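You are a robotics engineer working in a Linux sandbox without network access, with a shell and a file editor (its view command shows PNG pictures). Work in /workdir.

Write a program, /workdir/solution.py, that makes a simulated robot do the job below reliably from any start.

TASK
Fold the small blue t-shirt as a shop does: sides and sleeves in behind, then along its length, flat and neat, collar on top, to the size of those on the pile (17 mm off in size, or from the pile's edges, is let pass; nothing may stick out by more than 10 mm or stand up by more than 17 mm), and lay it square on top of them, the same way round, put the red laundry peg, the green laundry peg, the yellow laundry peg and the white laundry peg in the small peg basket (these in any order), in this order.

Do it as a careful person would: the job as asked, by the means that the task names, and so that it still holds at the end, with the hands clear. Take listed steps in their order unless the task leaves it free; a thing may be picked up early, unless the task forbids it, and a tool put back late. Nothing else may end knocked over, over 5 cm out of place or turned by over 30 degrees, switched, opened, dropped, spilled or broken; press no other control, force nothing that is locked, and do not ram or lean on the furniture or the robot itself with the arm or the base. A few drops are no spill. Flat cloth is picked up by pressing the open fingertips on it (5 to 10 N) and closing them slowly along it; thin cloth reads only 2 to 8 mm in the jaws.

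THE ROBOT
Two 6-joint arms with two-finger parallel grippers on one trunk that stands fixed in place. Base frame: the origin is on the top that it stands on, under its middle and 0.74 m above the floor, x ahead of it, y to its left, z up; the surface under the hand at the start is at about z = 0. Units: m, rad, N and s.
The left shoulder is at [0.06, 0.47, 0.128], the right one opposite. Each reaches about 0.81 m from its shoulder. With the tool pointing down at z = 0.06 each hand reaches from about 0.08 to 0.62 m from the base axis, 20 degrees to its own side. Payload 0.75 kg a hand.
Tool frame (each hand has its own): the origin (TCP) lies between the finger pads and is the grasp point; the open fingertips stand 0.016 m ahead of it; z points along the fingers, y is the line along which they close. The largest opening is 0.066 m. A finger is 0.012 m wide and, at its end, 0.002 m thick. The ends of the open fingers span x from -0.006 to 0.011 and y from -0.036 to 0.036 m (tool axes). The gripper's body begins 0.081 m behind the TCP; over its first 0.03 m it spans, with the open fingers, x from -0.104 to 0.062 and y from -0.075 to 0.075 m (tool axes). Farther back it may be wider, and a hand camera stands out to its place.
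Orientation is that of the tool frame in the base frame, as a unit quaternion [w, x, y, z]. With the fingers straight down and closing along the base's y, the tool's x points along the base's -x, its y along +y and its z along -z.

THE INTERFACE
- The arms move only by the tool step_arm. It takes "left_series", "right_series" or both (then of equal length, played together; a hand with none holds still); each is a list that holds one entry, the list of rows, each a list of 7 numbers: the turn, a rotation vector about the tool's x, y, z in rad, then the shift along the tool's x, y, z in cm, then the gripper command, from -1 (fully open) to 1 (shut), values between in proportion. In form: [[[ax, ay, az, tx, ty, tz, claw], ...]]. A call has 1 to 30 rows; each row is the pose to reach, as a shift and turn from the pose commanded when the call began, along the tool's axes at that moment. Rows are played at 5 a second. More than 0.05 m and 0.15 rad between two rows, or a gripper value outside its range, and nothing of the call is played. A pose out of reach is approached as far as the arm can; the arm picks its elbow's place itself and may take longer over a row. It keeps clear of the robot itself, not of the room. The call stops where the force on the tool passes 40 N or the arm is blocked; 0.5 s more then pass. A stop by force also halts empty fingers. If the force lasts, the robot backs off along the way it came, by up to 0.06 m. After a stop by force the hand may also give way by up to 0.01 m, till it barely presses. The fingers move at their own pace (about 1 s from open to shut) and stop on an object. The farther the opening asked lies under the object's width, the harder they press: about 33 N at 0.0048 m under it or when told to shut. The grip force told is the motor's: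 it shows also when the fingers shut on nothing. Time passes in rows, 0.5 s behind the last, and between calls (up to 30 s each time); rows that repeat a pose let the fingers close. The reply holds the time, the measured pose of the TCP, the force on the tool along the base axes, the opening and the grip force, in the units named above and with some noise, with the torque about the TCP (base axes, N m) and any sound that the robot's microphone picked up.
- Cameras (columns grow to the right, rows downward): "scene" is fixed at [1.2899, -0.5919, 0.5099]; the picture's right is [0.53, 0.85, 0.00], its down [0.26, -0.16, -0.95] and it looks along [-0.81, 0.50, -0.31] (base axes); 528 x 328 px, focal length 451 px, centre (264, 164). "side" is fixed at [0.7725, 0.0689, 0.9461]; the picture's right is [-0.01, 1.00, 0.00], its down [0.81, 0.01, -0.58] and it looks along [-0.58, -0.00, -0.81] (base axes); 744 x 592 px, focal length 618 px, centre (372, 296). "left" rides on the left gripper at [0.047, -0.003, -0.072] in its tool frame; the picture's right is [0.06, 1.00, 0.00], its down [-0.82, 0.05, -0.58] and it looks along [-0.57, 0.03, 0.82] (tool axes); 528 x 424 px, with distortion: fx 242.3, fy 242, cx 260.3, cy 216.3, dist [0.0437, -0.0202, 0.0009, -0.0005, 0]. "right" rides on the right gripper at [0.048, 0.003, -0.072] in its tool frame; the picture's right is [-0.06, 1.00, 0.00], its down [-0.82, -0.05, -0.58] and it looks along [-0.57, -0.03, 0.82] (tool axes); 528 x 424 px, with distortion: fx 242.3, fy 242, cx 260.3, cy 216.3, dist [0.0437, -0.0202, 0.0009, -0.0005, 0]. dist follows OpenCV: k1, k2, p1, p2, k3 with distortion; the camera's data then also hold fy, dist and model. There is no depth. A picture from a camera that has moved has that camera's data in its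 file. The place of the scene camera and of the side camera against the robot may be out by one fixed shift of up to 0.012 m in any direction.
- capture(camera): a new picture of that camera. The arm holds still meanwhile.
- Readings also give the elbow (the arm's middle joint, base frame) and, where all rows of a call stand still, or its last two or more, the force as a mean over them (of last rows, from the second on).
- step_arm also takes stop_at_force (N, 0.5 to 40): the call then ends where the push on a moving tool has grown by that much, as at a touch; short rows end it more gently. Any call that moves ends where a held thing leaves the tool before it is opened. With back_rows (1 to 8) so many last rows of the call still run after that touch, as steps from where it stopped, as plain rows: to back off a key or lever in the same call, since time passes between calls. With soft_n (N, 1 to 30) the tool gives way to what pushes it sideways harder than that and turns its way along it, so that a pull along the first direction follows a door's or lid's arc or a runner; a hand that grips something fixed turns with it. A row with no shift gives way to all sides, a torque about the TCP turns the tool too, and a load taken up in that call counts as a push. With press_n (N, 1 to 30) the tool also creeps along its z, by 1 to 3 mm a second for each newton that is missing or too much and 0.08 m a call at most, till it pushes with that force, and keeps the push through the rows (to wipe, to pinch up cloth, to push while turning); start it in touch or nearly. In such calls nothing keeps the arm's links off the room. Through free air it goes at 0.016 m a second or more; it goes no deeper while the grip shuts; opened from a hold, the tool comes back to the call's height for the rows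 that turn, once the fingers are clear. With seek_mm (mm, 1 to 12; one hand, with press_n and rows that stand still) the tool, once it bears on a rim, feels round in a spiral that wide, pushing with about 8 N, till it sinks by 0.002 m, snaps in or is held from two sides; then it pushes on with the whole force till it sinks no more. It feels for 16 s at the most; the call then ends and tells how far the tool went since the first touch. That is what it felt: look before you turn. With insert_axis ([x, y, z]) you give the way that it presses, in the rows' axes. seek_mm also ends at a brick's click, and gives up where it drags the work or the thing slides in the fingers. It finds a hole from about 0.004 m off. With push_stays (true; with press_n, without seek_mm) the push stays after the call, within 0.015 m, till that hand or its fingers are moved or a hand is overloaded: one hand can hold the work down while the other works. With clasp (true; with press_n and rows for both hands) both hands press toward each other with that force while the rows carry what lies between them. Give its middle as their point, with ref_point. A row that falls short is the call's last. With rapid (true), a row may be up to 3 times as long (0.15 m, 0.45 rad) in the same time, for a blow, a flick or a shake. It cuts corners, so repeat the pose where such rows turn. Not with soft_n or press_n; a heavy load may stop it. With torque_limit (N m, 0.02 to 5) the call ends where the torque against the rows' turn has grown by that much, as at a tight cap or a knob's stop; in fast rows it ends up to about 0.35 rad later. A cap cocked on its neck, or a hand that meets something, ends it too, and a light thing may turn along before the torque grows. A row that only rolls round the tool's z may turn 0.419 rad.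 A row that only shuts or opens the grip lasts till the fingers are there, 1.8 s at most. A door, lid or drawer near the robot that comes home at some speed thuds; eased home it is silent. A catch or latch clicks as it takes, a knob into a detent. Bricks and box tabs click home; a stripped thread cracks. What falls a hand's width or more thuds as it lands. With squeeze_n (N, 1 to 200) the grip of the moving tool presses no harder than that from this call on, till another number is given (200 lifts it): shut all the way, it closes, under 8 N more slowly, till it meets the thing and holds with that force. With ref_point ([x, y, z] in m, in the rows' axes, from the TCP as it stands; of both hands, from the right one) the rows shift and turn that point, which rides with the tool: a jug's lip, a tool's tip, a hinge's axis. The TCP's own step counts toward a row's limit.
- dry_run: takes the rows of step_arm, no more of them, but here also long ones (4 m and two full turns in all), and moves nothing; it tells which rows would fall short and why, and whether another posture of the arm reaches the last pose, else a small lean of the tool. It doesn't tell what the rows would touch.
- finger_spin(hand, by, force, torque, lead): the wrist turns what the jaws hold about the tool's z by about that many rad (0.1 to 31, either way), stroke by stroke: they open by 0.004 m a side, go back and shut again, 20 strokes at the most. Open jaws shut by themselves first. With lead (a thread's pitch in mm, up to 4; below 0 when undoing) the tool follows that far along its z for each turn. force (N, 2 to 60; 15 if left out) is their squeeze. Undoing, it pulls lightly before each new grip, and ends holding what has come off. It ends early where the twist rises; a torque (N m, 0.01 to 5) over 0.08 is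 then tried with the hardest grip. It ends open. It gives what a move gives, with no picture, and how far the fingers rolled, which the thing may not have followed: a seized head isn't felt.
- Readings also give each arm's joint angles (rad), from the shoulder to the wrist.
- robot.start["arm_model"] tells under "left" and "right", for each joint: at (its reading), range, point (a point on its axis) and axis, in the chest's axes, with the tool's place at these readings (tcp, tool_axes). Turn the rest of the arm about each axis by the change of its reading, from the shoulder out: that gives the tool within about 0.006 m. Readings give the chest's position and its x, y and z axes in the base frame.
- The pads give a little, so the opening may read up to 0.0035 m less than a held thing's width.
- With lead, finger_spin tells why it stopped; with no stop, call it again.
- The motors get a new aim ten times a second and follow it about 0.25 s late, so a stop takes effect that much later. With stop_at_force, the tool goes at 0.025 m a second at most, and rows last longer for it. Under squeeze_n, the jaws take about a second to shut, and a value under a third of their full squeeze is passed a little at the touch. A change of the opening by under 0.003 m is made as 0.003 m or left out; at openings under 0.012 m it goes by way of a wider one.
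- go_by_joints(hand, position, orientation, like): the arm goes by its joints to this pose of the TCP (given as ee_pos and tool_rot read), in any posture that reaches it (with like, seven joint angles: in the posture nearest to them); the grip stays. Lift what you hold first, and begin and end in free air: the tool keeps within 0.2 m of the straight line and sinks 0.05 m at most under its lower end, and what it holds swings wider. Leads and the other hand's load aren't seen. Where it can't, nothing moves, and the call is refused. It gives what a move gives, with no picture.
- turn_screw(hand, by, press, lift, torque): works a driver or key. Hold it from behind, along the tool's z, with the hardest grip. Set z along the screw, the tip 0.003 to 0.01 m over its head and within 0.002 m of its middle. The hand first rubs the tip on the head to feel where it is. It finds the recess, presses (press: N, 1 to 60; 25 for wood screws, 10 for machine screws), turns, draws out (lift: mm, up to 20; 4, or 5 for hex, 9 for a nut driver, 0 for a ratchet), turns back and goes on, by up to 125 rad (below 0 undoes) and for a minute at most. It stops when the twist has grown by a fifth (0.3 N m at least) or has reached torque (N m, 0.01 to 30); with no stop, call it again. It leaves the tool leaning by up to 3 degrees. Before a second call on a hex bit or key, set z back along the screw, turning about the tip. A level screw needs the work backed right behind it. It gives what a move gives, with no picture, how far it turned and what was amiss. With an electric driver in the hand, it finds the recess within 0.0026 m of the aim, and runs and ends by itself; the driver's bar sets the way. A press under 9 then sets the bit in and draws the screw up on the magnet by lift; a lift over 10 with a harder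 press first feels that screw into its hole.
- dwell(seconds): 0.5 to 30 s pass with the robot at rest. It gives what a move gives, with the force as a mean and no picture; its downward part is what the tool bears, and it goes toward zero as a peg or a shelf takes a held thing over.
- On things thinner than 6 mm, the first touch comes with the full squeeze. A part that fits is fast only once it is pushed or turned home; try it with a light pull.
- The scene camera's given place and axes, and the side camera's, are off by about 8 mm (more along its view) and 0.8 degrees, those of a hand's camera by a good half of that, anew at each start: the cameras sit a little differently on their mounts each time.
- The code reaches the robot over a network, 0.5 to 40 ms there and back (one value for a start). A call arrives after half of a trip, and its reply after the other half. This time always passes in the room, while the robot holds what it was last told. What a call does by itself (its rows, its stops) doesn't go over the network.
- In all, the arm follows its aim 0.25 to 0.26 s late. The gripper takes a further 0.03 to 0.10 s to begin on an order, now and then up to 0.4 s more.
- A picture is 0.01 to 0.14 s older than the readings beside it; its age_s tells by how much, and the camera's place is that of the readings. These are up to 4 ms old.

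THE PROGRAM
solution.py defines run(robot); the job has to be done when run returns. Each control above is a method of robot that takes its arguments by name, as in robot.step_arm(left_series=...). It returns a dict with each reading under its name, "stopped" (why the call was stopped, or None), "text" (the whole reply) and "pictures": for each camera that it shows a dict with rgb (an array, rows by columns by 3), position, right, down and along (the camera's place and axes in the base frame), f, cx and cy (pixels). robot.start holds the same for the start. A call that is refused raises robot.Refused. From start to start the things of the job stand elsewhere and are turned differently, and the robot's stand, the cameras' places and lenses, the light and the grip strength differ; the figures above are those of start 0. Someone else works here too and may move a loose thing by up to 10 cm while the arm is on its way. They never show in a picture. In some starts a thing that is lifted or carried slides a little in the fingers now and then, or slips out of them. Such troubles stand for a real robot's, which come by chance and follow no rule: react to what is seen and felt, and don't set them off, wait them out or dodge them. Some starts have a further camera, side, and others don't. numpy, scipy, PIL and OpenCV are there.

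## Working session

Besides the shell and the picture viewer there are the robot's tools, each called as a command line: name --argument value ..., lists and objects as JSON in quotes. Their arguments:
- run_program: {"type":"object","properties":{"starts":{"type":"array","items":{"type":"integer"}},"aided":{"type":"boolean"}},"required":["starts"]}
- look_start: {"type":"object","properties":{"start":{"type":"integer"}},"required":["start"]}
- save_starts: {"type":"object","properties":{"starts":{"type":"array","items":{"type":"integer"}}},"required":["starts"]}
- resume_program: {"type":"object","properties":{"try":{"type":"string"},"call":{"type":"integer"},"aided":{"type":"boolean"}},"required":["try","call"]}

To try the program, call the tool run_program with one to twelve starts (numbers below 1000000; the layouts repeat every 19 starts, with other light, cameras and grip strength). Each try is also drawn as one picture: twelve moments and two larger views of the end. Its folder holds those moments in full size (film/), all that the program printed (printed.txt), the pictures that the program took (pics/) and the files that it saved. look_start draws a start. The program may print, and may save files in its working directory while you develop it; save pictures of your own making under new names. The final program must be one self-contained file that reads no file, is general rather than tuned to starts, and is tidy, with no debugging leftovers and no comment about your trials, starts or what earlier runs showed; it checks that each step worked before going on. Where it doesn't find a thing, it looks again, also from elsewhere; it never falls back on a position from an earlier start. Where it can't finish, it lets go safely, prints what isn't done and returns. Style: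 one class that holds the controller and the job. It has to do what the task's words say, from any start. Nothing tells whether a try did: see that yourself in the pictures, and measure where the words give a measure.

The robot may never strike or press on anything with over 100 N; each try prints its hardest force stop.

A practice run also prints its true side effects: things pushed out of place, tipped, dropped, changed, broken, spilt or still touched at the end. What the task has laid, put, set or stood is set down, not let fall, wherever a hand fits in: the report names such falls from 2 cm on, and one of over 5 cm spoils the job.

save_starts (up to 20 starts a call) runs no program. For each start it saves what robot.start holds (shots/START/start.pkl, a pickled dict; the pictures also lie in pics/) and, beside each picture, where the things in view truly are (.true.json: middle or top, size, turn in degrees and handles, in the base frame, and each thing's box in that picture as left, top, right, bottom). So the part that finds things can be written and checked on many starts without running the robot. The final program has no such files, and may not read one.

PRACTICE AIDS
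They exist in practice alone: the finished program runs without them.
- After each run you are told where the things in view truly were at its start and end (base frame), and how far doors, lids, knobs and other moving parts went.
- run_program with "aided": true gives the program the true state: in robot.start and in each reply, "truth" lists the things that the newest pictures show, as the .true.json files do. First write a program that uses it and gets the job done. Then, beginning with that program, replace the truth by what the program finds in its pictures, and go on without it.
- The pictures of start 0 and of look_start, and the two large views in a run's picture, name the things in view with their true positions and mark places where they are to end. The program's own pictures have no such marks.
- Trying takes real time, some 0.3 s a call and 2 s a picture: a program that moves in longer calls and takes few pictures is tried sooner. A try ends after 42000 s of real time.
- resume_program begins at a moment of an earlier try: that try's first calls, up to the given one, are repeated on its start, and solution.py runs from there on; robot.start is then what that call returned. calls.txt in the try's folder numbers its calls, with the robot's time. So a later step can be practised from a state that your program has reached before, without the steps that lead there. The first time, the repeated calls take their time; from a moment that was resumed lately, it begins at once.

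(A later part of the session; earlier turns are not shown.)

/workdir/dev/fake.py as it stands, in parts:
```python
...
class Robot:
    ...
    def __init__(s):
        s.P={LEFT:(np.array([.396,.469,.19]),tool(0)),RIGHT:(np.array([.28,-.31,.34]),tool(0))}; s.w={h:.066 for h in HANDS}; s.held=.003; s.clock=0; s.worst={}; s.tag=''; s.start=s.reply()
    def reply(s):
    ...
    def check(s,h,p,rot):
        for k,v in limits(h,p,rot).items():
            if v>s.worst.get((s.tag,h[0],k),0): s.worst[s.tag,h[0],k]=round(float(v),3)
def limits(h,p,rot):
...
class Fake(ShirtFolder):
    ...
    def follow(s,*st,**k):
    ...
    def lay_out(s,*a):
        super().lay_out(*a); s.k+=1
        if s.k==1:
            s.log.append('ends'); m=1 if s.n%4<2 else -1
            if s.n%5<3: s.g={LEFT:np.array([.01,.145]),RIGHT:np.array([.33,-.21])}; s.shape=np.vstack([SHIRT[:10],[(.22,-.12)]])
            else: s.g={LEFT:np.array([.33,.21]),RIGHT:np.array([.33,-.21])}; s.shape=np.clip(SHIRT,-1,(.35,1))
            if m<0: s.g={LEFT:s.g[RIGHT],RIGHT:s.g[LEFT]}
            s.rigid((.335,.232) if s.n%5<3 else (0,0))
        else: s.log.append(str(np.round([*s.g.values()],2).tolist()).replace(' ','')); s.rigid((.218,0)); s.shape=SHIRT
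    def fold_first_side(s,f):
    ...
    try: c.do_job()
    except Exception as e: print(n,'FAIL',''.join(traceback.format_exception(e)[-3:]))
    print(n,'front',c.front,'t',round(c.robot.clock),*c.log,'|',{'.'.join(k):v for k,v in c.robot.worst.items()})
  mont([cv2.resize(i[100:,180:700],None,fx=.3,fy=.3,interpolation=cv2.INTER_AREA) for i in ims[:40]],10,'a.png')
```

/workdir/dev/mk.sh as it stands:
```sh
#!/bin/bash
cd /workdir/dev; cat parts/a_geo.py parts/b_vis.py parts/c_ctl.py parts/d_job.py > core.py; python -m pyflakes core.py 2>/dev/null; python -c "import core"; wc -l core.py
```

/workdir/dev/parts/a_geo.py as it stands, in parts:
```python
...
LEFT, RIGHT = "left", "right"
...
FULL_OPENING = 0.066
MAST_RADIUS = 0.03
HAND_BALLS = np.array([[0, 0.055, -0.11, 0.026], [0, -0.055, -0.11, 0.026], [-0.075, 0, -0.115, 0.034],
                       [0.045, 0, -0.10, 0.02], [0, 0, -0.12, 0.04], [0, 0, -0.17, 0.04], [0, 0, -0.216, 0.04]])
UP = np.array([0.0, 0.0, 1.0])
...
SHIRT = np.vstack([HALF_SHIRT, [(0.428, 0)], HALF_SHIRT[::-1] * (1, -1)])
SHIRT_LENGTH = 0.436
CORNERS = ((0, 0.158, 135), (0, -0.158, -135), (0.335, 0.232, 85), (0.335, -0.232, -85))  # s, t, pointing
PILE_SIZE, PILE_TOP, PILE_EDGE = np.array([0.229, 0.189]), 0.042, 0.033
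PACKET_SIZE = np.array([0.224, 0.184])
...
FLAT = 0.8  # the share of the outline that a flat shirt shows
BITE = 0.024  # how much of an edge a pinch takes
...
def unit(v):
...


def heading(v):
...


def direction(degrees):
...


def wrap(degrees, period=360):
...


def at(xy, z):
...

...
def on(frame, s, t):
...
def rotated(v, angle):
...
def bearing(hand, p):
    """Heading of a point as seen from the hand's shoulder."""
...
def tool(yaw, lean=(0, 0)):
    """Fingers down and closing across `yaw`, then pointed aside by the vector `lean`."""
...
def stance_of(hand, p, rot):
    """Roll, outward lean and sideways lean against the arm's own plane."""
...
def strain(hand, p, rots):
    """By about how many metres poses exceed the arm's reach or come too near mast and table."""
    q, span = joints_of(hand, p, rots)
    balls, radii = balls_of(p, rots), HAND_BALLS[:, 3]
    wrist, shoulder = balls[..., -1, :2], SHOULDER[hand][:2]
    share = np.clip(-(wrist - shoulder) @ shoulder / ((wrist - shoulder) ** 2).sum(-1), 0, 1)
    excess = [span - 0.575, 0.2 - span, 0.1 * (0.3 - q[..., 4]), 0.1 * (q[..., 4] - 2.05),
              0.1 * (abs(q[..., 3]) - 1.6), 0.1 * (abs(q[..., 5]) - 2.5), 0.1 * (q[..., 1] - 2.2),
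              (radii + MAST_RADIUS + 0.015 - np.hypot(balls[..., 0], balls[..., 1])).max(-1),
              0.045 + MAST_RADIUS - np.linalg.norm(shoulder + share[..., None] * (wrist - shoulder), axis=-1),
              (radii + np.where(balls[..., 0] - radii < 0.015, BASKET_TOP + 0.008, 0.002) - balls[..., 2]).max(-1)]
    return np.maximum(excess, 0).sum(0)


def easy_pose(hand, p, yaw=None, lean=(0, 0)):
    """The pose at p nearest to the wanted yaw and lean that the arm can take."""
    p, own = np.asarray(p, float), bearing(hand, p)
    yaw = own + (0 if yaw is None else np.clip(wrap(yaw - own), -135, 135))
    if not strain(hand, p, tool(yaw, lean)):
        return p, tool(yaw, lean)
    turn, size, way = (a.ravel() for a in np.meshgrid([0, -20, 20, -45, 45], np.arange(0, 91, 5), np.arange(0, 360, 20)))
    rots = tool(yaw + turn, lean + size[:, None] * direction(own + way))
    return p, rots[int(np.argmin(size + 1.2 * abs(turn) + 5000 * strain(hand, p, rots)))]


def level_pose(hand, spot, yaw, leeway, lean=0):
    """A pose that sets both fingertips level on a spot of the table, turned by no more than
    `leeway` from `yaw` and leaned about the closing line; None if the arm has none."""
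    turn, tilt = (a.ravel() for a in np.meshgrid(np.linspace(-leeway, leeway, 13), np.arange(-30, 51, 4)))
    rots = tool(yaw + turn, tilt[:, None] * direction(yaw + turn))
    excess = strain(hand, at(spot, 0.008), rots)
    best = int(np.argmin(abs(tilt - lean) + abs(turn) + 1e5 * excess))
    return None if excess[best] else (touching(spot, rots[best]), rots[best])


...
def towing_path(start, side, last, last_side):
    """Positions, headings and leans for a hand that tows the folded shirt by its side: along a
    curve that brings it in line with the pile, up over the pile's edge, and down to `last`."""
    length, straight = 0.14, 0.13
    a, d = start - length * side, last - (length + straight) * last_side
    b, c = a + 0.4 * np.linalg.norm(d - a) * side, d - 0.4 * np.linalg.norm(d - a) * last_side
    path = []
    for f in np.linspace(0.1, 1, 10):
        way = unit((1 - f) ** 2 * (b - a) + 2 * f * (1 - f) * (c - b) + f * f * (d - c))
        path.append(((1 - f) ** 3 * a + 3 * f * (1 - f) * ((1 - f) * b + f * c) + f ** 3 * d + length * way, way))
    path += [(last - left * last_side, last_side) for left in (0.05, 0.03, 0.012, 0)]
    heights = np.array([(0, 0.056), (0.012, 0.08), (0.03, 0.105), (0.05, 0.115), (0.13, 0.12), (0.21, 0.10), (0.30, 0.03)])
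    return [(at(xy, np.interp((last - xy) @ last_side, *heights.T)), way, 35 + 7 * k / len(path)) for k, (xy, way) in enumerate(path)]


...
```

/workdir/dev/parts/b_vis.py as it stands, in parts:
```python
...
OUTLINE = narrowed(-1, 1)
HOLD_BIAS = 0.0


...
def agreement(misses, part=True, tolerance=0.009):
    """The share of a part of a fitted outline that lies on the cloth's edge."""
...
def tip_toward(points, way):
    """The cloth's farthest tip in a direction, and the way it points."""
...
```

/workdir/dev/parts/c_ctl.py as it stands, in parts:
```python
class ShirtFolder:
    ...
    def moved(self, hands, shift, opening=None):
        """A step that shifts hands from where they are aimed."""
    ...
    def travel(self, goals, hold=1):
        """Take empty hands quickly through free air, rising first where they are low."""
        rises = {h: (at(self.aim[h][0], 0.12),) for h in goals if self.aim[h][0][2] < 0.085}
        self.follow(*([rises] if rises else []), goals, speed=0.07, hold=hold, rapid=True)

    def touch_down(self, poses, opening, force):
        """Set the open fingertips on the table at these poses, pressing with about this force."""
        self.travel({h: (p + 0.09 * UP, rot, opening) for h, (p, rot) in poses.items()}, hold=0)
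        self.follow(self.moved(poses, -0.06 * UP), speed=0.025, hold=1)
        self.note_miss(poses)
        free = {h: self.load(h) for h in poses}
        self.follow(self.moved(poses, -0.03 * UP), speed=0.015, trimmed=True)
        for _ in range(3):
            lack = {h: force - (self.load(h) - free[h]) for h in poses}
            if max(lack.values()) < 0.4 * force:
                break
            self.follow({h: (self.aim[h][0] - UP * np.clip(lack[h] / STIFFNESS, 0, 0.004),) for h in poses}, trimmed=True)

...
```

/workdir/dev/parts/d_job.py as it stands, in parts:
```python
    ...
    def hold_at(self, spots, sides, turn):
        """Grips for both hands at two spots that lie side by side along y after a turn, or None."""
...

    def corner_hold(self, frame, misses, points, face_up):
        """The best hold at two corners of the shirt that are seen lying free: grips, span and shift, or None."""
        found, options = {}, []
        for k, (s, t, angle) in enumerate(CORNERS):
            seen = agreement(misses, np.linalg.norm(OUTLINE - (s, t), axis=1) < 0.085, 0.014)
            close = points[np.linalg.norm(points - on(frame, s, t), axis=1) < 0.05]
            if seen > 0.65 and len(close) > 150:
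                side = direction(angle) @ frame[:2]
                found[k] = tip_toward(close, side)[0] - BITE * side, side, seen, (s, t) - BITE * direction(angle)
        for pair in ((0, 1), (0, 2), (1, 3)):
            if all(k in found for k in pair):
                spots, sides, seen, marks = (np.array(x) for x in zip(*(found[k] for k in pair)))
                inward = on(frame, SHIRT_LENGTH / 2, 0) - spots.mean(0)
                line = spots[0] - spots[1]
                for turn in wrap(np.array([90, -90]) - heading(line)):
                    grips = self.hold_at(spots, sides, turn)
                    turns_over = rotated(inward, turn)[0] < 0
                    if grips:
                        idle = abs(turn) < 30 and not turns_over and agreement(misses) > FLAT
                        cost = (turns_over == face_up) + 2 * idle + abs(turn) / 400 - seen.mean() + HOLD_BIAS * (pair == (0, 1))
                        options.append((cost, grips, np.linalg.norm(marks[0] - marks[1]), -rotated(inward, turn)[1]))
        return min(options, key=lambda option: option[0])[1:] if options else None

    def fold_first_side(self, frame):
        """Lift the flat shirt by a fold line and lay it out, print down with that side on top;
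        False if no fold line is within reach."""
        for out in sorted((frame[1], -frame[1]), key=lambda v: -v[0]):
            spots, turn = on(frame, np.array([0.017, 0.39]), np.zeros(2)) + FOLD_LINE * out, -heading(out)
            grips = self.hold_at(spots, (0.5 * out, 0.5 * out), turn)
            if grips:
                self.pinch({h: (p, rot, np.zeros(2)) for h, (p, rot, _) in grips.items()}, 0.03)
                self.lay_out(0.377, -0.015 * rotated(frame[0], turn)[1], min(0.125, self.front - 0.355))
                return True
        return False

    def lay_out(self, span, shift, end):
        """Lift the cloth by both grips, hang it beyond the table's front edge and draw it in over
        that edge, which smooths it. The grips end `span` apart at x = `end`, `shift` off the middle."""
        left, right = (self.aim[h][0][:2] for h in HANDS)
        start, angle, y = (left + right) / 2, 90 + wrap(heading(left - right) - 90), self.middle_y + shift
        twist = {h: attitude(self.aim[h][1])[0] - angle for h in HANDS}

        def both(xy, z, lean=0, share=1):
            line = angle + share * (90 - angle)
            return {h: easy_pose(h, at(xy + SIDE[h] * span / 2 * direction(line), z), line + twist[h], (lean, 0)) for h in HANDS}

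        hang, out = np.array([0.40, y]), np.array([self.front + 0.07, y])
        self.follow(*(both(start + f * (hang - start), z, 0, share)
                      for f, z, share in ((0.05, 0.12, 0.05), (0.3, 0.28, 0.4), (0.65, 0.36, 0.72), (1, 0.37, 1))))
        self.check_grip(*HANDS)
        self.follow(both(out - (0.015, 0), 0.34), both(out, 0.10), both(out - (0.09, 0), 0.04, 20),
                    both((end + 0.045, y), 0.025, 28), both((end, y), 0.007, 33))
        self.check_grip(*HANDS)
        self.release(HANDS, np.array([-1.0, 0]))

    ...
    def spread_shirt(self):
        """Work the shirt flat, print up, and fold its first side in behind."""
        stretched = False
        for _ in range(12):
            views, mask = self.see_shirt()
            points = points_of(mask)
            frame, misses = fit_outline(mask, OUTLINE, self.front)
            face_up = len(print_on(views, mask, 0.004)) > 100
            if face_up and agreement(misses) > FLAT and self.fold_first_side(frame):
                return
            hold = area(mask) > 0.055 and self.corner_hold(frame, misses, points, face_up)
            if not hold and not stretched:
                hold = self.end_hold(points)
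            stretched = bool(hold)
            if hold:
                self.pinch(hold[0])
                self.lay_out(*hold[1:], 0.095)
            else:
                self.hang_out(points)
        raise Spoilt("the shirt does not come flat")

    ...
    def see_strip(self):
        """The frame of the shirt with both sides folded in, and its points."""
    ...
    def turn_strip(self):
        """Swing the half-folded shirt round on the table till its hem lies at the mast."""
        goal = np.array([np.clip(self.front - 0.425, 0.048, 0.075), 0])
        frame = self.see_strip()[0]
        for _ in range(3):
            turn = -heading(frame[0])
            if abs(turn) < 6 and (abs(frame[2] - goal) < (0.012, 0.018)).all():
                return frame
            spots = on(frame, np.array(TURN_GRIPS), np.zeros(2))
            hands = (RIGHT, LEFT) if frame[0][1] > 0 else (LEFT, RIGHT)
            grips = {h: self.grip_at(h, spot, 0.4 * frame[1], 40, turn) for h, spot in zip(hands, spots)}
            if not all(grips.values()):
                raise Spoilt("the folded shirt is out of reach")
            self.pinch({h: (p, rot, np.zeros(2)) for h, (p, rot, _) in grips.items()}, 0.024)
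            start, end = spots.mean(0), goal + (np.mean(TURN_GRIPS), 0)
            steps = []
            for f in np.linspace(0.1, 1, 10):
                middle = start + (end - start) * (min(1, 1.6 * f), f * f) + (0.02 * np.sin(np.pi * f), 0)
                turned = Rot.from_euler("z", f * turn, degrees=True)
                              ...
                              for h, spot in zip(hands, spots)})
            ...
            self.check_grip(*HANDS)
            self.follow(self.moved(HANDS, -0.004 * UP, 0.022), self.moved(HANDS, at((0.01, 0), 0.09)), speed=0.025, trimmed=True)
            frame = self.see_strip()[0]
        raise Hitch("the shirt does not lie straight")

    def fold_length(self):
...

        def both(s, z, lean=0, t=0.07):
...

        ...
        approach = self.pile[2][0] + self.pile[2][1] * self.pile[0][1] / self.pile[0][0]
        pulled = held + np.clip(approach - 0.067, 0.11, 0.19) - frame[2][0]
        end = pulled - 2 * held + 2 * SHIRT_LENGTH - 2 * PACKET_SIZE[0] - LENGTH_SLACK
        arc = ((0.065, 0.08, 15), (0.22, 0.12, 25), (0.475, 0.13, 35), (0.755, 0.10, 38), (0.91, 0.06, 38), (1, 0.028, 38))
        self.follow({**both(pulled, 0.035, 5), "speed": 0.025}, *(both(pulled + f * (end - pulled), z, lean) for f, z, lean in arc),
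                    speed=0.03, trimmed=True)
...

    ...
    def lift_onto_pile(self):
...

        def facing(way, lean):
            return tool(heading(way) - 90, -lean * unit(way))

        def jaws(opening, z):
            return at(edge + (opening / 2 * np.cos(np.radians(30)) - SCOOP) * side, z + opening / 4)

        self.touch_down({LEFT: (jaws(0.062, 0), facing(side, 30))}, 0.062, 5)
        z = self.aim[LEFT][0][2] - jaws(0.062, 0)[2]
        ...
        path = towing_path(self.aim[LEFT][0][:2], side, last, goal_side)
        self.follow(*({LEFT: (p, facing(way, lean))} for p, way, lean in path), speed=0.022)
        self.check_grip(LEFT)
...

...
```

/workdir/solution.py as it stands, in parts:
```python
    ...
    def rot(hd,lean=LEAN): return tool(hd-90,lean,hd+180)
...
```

View /workdir/dev/a.png

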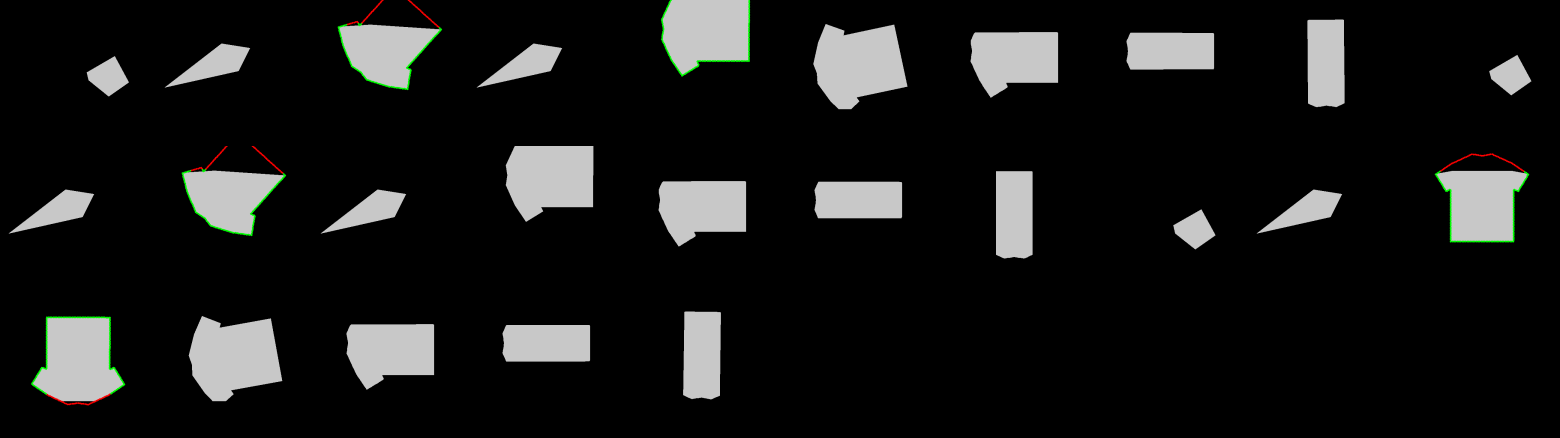

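```bash
cd /workdir/dev; python - <<'E'
s=open('parts/d_job.py').read()
a=s.index('    def corner_hold'); b=s.index('    def fold_first_side')
s=s[:a]+'''    def corner_hold(self, frame, misses, points, face_up):
        """The best hold at two corners of the shirt that are seen lying free: grips, span and shift, or None."""
        options = []
        for marks, edge in HOLDS:
            seen = [agreement(misses, edge & (np.linalg.norm(OUTLINE - mark, axis=1) < 0.11), 0.014) for mark in marks]
            places = on(frame, *marks.T)
            close = [points[np.linalg.norm(points - place, axis=1) < 0.06] for place in places]
            if min(seen) < 0.6 or min(map(len, close)) < 150:
                continue
            middle = on(frame, SHIRT_LENGTH / 2, 0)
            tips, sides = np.array([tip_toward(c, unit(place - middle)) for c, place in zip(close, places)]).transpose(1, 0, 2)
            if np.linalg.norm(tips - places, axis=1).max() > 0.03:
                continue
            spots, line = tips - BITE * sides, unit(places[0] - places[1])
            span = np.linalg.norm(marks[0] - marks[1]) - BITE * (sides[0] - sides[1]) @ line
            for turn in wrap(np.array([90, -90]) - heading(line)):
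                grips, inward = self.hold_at(spots, sides, turn), rotated(middle - spots.mean(0), turn)
                turns_over = inward[0] < 0
                idle = abs(turn) < 30 and not turns_over and agreement(misses) > FLAT
                if grips:
                    cost = (turns_over == face_up) + 2 * idle + abs(turn) / 400 - np.mean(seen) + HOLD_BIAS * (span < 0.3)
                    options.append((cost, grips, span, -inward[1]))
        return min(options, key=lambda option: option[0])[1:] if options else None

'''+s[b:]
s=s.replace('''speed=0.025, trimmed=True)
            frame = self.see_strip()[0]''','''speed=0.025, trimmed=True)
            self.collar = direction(0)
            frame = self.see_strip()[0]''')
open('parts/d_job.py','w').write(s)
s=open('parts/a_geo.py').read()
s=s.replace("CORNERS = ((0, 0.158, 135), (0, -0.158, -135), (0.335, 0.232, 85), (0.335, -0.232, -85))  # s, t, pointing\n","")
open('parts/a_geo.py','w').write(s)
s=open('parts/b_vis.py').read()
s=s.replace("HOLD_BIAS = 0.0\n","""# The pairs of corners that the shirt can be spread by, each with the edge that joins them.
HOLDS = [(SHIRT[[0, -1]], OUTLINE[:, 0] < 0.002),
         (SHIRT[[0, 3]], (OUTLINE[:, 1] > 0.157) & (OUTLINE[:, 0] < 0.336)),
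         (SHIRT[[-1, -4]], (OUTLINE[:, 1] < -0.157) & (OUTLINE[:, 0] < 0.336))]
HOLD_BIAS = 0.0
""")
open('parts/b_vis.py','w').write(s)
s=open('fake.py').read()
s=s.replace("s.worst[s.tag,h[0],k]=round(float(v),3)","s.worst[s.tag,h[0],k]=round(float(v),3); s.where[s.tag,h[0],k]=np.round(p,2).tolist(),np.round(stance_of(h,p,rot)).tolist()").replace("s.worst={};","s.worst={}; s.where={};")
s=s.replace("{'.'.join(k):v for k,v in c.robot.worst.items()}","*[f'\\n      {k} {v} {c.robot.where.get(k)}' for k,v in c.robot.worst.items() if v>.003]")
open('fake.py','w').write(s)
E
./mk.sh; python fake.py 2>&1 | grep -v '^ *[~^]*$'
```

```text
1314 core.py
0 FAIL   File "/workdir/dev/fake.py", line 53, in attempt
    try: return step(*a)
  File "/workdir/dev/core.py", line 1166, in spread_shirt
    raise Spoilt("the shirt does not come flat")
core.Spoilt: the shirt does not come flat
0 front 0.466 t 357 hang ends [[0.03,0.15],[0.32,0.21]] [[0.02,-0.14],[0.01,0.14]] [[0.33,-0.21],[0.02,-0.15]] [[0.01,-0.13],[0.02,0.14]] [[0.02,0.15],[0.33,0.21]] [[0.02,-0.14],[0.01,0.13]] [[0.33,-0.21],[0.02,-0.15]] [[0.01,-0.13],[0.02,0.14]] [[0.02,0.15],[0.33,0.21]] [[0.02,-0.14],[0.01,0.13]] | 
      ('spread_shirt', 'r', 'span') 0.019 ([0.38, 0.09, 0.1], [56.0, 17.0, 25.0]) 
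      ('spread_shirt', 'l', 'roll') 0.123 ([0.12, 0.15, 0.02], [135.0, 16.0, 20.0]) 
      ('spread_shirt', 'l', 'span') 0.008 ([0.09, -0.18, 0.09], [14.0, 21.0, 5.0]) 
      ('spread_shirt', 'r', 'roll') 0.139 ([0.12, -0.15, 0.02], [-135.0, 20.0, -15.0])
1 front 0.5 t 336 hang ends [[0.03,0.15],[0.32,0.21]] [[0.02,-0.09],[0.39,-0.09]] packet x 0.133 | 
      ('spread_shirt', 'r', 'span') 0.019 ([0.38, 0.09, 0.1], [56.0, 17.0, 25.0]) 
      ('fold_length', 'l', 'span') 0.005 ([0.58, 0.07, 0.04], [-54.0, 21.0, -19.0]) 
      ('fold_length', 'r', 'span') 0.005 ([0.58, -0.07, 0.04], [54.0, 21.0, 19.0])
2 front 0.535 t 343 hang ends [[0.32,0.21],[0.03,0.15]] [[0.39,-0.09],[0.02,-0.09]] packet x 0.053 | 
      ('spread_shirt', 'l', 'span') 0.019 ([0.38, -0.09, 0.1], [-56.0, 17.0, -25.0]) 
      ('fold_length', 'r', 'mast') 0.004 ([0.1, -0.07, 0.03], [15.0, 33.0, -32.0]) 
      ('lift_onto_pile', 'l', 'near') 0.042 ([0.17, 0.29, 0.03], [59.0, 32.0, -19.0])
3 front 0.466 t 344 hang ends [[0.02,-0.14],[0.02,0.14]] [[0.02,0.15],[0.33,0.21]] [[0.02,-0.09],[0.39,-0.09]] packet x 0.137 | 
      ('spread_shirt', 'l', 'span') 0.01 ([0.08, -0.15, 0.09], [15.0, 14.0, 4.0]) 
      ('spread_shirt', 'r', 'roll') 0.139 ([0.12, -0.15, 0.02], [-135.0, 20.0, -15.0]) 
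      ('fold_length', 'l', 'span') 0.005 ([0.58, 0.07, 0.04], [-54.0, 21.0, -20.0])
4 FAIL   File "/workdir/dev/fake.py", line 53, in attempt
    try: return step(*a)
  File "/workdir/dev/fake.py", line 58, in locate_pile
    t=s.T['folded yellow t-shirt']; s.pile=frame_of(t['centre'][:2],wrap(t['yaw']-90,180)); s.peek(LEFT,s.pile[2],.3)
KeyError: 'folded yellow t-shirt'
4 front 0.5 t 1 |
5 front 0.535 t 312 hang ends [[0.03,0.15],[0.32,0.21]] [[0.02,-0.09],[0.39,-0.09]] packet x 0.134 | 
      ('spread_shirt', 'r', 'span') 0.019 ([0.38, 0.09, 0.1], [56.0, 17.0, 25.0]) 
      ('fold_length', 'l', 'span') 0.007 ([0.58, 0.07, 0.04], [-54.0, 21.0, -20.0])
6 FAIL   File "/workdir/dev/fake.py", line 53, in attempt
    try: return step(*a)
  File "/workdir/dev/fake.py", line 58, in locate_pile
    t=s.T['folded yellow t-shirt']; s.pile=frame_of(t['centre'][:2],wrap(t['yaw']-90,180)); s.peek(LEFT,s.pile[2],.3)
KeyError: 'folded yellow t-shirt'
6 front 0.466 t 1 |
7 FAIL   File "/workdir/dev/fake.py", line 53, in attempt
    try: return step(*a)
  File "/workdir/dev/core.py", line 1166, in spread_shirt
    raise Spoilt("the shirt does not come flat")
core.Spoilt: the shirt does not come flat
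7 front 0.5 t 375 hang ends [[0.32,0.21],[0.03,0.15]] [[0.01,0.14],[0.02,-0.14]] [[0.02,-0.15],[0.33,-0.21]] [[0.02,0.14],[0.01,-0.14]] [[0.33,0.21],[0.02,0.15]] [[0.01,0.14],[0.02,-0.14]] [[0.02,-0.15],[0.33,-0.21]] [[0.02,0.14],[0.01,-0.13]] [[0.33,0.21],[0.02,0.15]] [[0.01,0.13],[0.02,-0.14]] | 
      ('spread_shirt', 'l', 'span') 0.019 ([0.38, -0.09, 0.1], [-56.0, 17.0, -25.0]) 
      ('spread_shirt', 'r', 'roll') 0.139 ([0.12, -0.15, 0.02], [-135.0, 20.0, -15.0]) 
      ('spread_shirt', 'r', 'span') 0.008 ([0.09, 0.18, 0.09], [-14.0, 21.0, -5.0]) 
      ('spread_shirt', 'l', 'roll') 0.123 ([0.12, 0.15, 0.02], [135.0, 16.0, 20.0])
8 front 0.535 t 345 hang ends [[0.02,0.14],[0.02,-0.14]] [[0.4,-0.1],[0.02,-0.09]] packet x 0.134 | 
      ('spread_shirt', 'l', 'roll') 0.146 ([0.31, 0.17, 0.03], [123.0, 28.0, 20.0]) 
      ('fold_length', 'l', 'span') 0.007 ([0.58, 0.07, 0.04], [-54.0, 21.0, -20.0])
9 FAIL   File "/workdir/dev/fake.py", line 53, in attempt
    try: return step(*a)
  File "/workdir/dev/fake.py", line 58, in locate_pile
    t=s.T['folded yellow t-shirt']; s.pile=frame_of(t['centre'][:2],wrap(t['yaw']-90,180)); s.peek(LEFT,s.pile[2],.3)
KeyError: 'folded yellow t-shirt'
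9 front 0.466 t 1 |
10 FAIL   File "/workdir/dev/fake.py", line 53, in attempt
    try: return step(*a)
  File "/workdir/dev/fake.py", line 58, in locate_pile
    t=s.T['folded yellow t-shirt']; s.pile=frame_of(t['centre'][:2],wrap(t['yaw']-90,180)); s.peek(LEFT,s.pile[2],.3)
KeyError: 'folded yellow t-shirt'
10 front 0.5 t 1 |
11 FAIL   File "/workdir/dev/fake.py", line 53, in attempt
    try: return step(*a)
  File "/workdir/dev/fake.py", line 58, in locate_pile
    t=s.T['folded yellow t-shirt']; s.pile=frame_of(t['centre'][:2],wrap(t['yaw']-90,180)); s.peek(LEFT,s.pile[2],.3)
KeyError: 'folded yellow t-shirt'
11 front 0.535 t 1 |
12 FAIL   File "/workdir/dev/fake.py", line 53, in attempt
    try: return step(*a)
  File "/workdir/dev/fake.py", line 58, in locate_pile
    t=s.T['folded yellow t-shirt']; s.pile=frame_of(t['centre'][:2],wrap(t['yaw']-90,180)); s.peek(LEFT,s.pile[2],.3)
KeyError: 'folded yellow t-shirt'
12 front 0.466 t 1 |
13 FAIL   File "/workdir/dev/fake.py", line 53, in attempt
    try: return step(*a)
  File "/workdir/dev/fake.py", line 58, in locate_pile
    t=s.T['folded yellow t-shirt']; s.pile=frame_of(t['centre'][:2],wrap(t['yaw']-90,180)); s.peek(LEFT,s.pile[2],.3)
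KeyError: 'folded yellow t-shirt'
13 front 0.5 t 1 |
14 FAIL   File "/workdir/dev/fake.py", line 53, in attempt
    try: return step(*a)
  File "/workdir/dev/fake.py", line 58, in locate_pile
    t=s.T['folded yellow t-shirt']; s.pile=frame_of(t['centre'][:2],wrap(t['yaw']-90,180)); s.peek(LEFT,s.pile[2],.3)
KeyError: 'folded yellow t-shirt'
14 front 0.535 t 1 |
15 FAIL   File "/workdir/dev/fake.py", line 53, in attempt
    try: return step(*a)
  File "/workdir/dev/core.py", line 1166, in spread_shirt
    raise Spoilt("the shirt does not come flat")
core.Spoilt: the shirt does not come flat
15 front 0.466 t 340 hang ends [[0.32,0.21],[0.03,0.15]] [[0.01,0.14],[0.02,-0.14]] [[0.02,-0.15],[0.33,-0.21]] [[0.02,0.14],[0.01,-0.14]] [[0.33,0.21],[0.02,0.15]] [[0.01,0.14],[0.02,-0.14]] [[0.02,-0.15],[0.33,-0.21]] [[0.02,0.14],[0.01,-0.14]] [[0.33,0.21],[0.02,0.15]] [[0.01,0.13],[0.02,-0.14]] | 
      ('spread_shirt', 'l', 'span') 0.019 ([0.38, -0.09, 0.1], [-56.0, 17.0, -25.0]) 
      ('spread_shirt', 'r', 'roll') 0.139 ([0.12, -0.15, 0.02], [-135.0, 20.0, -15.0]) 
      ('spread_shirt', 'r', 'span') 0.008 ([0.09, 0.18, 0.09], [-14.0, 21.0, -5.0]) 
      ('spread_shirt', 'l', 'roll') 0.124 ([0.12, 0.15, 0.02], [135.0, 16.0, 20.0])
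16 FAIL   File "/workdir/dev/fake.py", line 53, in attempt
    try: return step(*a)
  File "/workdir/dev/core.py", line 1166, in spread_shirt
    raise Spoilt("the shirt does not come flat")
core.Spoilt: the shirt does not come flat
16 front 0.5 t 383 hang ends [[0.03,0.15],[0.32,0.21]] [[0.02,-0.14],[0.01,0.14]] [[0.33,-0.21],[0.02,-0.15]] [[0.01,-0.13],[0.02,0.14]] [[0.02,0.15],[0.33,0.21]] [[0.02,-0.14],[0.01,0.13]] [[0.33,-0.21],[0.02,-0.15]] [[0.01,-0.13],[0.02,0.14]] [[0.02,0.15],[0.33,0.21]] [[0.02,-0.14],[0.01,0.13]] | 
      ('spread_shirt', 'r', 'span') 0.019 ([0.38, 0.09, 0.1], [56.0, 17.0, 25.0]) 
      ('spread_shirt', 'l', 'roll') 0.123 ([0.12, 0.15, 0.02], [135.0, 16.0, 20.0]) 
      ('spread_shirt', 'l', 'span') 0.008 ([0.09, -0.18, 0.09], [14.0, 21.0, 5.0]) 
      ('spread_shirt', 'r', 'roll') 0.138 ([0.12, -0.15, 0.02], [-135.0, 20.0, -15.0])
17 FAIL   File "/workdir/dev/fake.py", line 53, in attempt
    try: return step(*a)
  File "/workdir/dev/fake.py", line 58, in locate_pile
    t=s.T['folded yellow t-shirt']; s.pile=frame_of(t['centre'][:2],wrap(t['yaw']-90,180)); s.peek(LEFT,s.pile[2],.3)
KeyError: 'folded yellow t-shirt'
17 front 0.535 t 1 |
18 front 0.466 t 314 hang ends [[0.02,-0.14],[0.32,-0.22]] [[0.02,0.09],[0.39,0.09]] packet x 0.083 | 
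      ('spread_shirt', 'r', 'span') 0.013 ([0.09, 0.17, 0.09], [-17.0, 17.0, -5.0])
```

```bash
cd /workdir/dev; python - <<'E'
def sub(f,*pairs):
    s=open(f).read()
    for a,b in pairs:
        assert a in s,(f,a); s=s.replace(a,b)
    open(f,'w').write(s)
open('ed.py','w').write('''def sub(f,*pairs):
    f='/workdir/dev/'+f; s=open(f).read()
    for a,b in pairs:
        assert s.count(a)>=1,(f,a); s=s.replace(a,b)
    open(f,'w').write(s)
def between(f,a,b,new):
    f='/workdir/dev/'+f; s=open(f).read(); i=s.index(a); j=s.index(b,i) if b else len(s); open(f,'w').write(s[:i]+new+s[j:])
A,B,C,D='parts/a_geo.py','parts/b_vis.py','parts/c_ctl.py','parts/d_job.py'
''')
from ed import *
sub(A,("0.1 * (abs(q[..., 3]) - 1.6)","0.1 * (abs(q[..., 3]) - 1.35)"),
 ("np.clip(wrap(yaw - own), -135, 135))","np.clip(wrap(yaw - own), -MOST_ROLL, MOST_ROLL))"),
 ("rots = tool(yaw + turn, lean +","rots = tool(np.clip(yaw + turn, own - MOST_ROLL, own + MOST_ROLL), lean +"),
 ("excess = strain(hand, at(spot, 0.008), rots)","excess = strain(hand, at(spot, 0.008), rots) + (abs(wrap(yaw + turn - bearing(hand, spot))) > MOST_ROLL)"),
 ("MAST_RADIUS = 0.03\n","MOST_ROLL = 125\nMAST_RADIUS = 0.03\n"),
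 ("length, straight = 0.14, 0.13","length, straight = 0.14, 0.09"),
 ("d - 0.4 * np.linalg.norm(d - a) * last_side","d - 0.3 * np.linalg.norm(d - a) * last_side"),
 ("(0.13, 0.12), (0.21","(0.12, 0.12), (0.21"))
sub(C,("(at(self.aim[h][0], 0.12),) for h in goals","(at(self.aim[h][0] - 0.05 * self.aim[h][1].apply(UP), 0.12),) for h in goals"),
 ("{h: (p + 0.09 * UP, rot, opening) for h, (p, rot) in poses.items()}, hold=0)","{h: (p + 0.03 * UP - rot.apply(0.065 * UP), rot, opening) for h, (p, rot) in poses.items()}, hold=0)"),
 ("self.follow(self.moved(poses, -0.06 * UP), speed=0.025, hold=1)","self.follow({h: (p + 0.03 * UP,) for h, (p, _) in poses.items()}, speed=0.025, hold=1)"))
sub(D,("self.lay_out(*hold[1:], 0.095)","self.lay_out(*hold[1:], 0.082)"),
 ("options.append((cost, grips, span, -inward[1]))","aside = 0.05 * (span < 0.3 and turns_over == face_up)  # brings a sleeve within reach for turning over\n                    options.append((cost, grips, span, -inward[1] - aside))"),
 ("np.clip(approach - 0.067, 0.11, 0.19)","np.clip(approach - 0.067, 0.118, 0.175)"),("both(pulled, 0.035, 5)","both(pulled, 0.035, 8)"),
 ("{LEFT: (p, facing(way, lean))} for p, way, lean in path","{LEFT: easy_pose(LEFT, p, heading(way) - 90, -lean * way)} for p, way, lean in path"),
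 ('''        def facing(way, lean):
            return tool(heading(way) - 90, -lean * unit(way))

''',''),("facing(side, 30)","tool(heading(side) - 90, -30 * side)"),
 ("y = (left + right) / 2, 90 + wrap(heading(left - right) - 90), self.middle_y + shift","y = (left + right) / 2, 90 + wrap(heading(left - right) - 90), max(self.middle_y + shift, -0.085)"))
sub('fake.py',("    return T\n","    T.setdefault('folded yellow t-shirt',dict(centre=[.27+.005*n,.56-.012*n,0],yaw=90+[-30,18,0][n%3]))\n    return T\n"),
 ("''.join(traceback.format_exception(e)[-3:])","repr(e),traceback.extract_tb(e.__traceback__)[-1].lineno"),
 ("s.log.append(str(np.round([*s.g.values()],2).tolist()).replace(' ',''))","s.log.append({True:'hem',False:'side' if max(g[0] for g in s.g.values())<.36 else 'fold'}[bool(max(g[0] for g in s.g.values())<.1)])"),
 ("f'\\n      {k} {v} {c.robot.where.get(k)}' for k,v in c.robot.worst.items() if v>.003","f'{k[0][:6]}.{k[1]}.{k[2]} {v} {c.robot.where.get(k)}'.replace(', ',',').replace('.0,',',') for k,v in c.robot.worst.items() if v>.005"))
E
./mk.sh; python fake.py 2>&1 | grep -v '^ *[~^]*$'
```

```text
1313 core.py
0 front 0.466 t 372 hang ends side hem side fold packet x 0.122 | spread.r.span 0.006 ([0.38,0.06,0.09],[56,14,22.0])
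1 front 0.5 t 336 hang ends side fold packet x 0.118 | spread.r.span 0.006 ([0.38,0.06,0.09],[56,14,22.0])
2 front 0.535 t 343 hang ends side fold packet x 0.061 | spread.l.span 0.006 ([0.38,-0.06,0.09],[-56,14,-22.0])
3 front 0.466 t 322 hang ends hem fold packet x 0.121 |
4 front 0.5 t 330 hang ends hem fold packet x 0.119 |
5 front 0.535 t 311 hang ends side fold packet x 0.118 | spread.r.span 0.006 ([0.38,0.06,0.09],[56,14,22.0])
6 front 0.466 t 333 hang ends side fold packet x 0.066 | spread.l.span 0.006 ([0.38,-0.06,0.09],[-56,14,-22.0])
7 front 0.5 t 388 hang ends side hem side fold packet x 0.119 | spread.l.span 0.006 ([0.38,-0.06,0.09],[-56,14,-22.0])
8 front 0.535 t 344 hang ends hem fold packet x 0.119 |
9 front 0.466 t 344 hang ends hem side fold packet x 0.066 |
10 front 0.5 t 337 hang ends side fold packet x 0.119 | spread.l.span 0.006 ([0.38,-0.06,0.09],[-56,14,-22.0])
11 front 0.535 t 367 hang ends side side fold packet x 0.117 | spread.l.span 0.013 ([0.51,0.07,0.1],[-47,7,-7.0])
12 front 0.466 t 373 hang ends side hem side fold packet x 0.065 | spread.r.span 0.006 ([0.38,0.06,0.09],[56,14,22.0])
13 front 0.5 t 360 hang ends hem side fold packet x 0.118 |
14 front 0.535 t 359 hang ends hem side fold packet x 0.117 |
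15 front 0.466 t 345 hang ends side hem side fold packet x 0.123 | spread.l.span 0.006 ([0.38,-0.06,0.09],[-56,14,-22.0])
16 front 0.5 t 398 hang ends side hem side fold packet x 0.076 | spread.r.span 0.006 ([0.38,0.06,0.09],[56,14,22.0])
17 front 0.535 t 337 hang ends side fold packet x 0.118 | spread.r.span 0.006 ([0.38,0.06,0.09],[56,14,22.0])
18 front 0.466 t 335 hang ends side fold packet x 0.084 |
```

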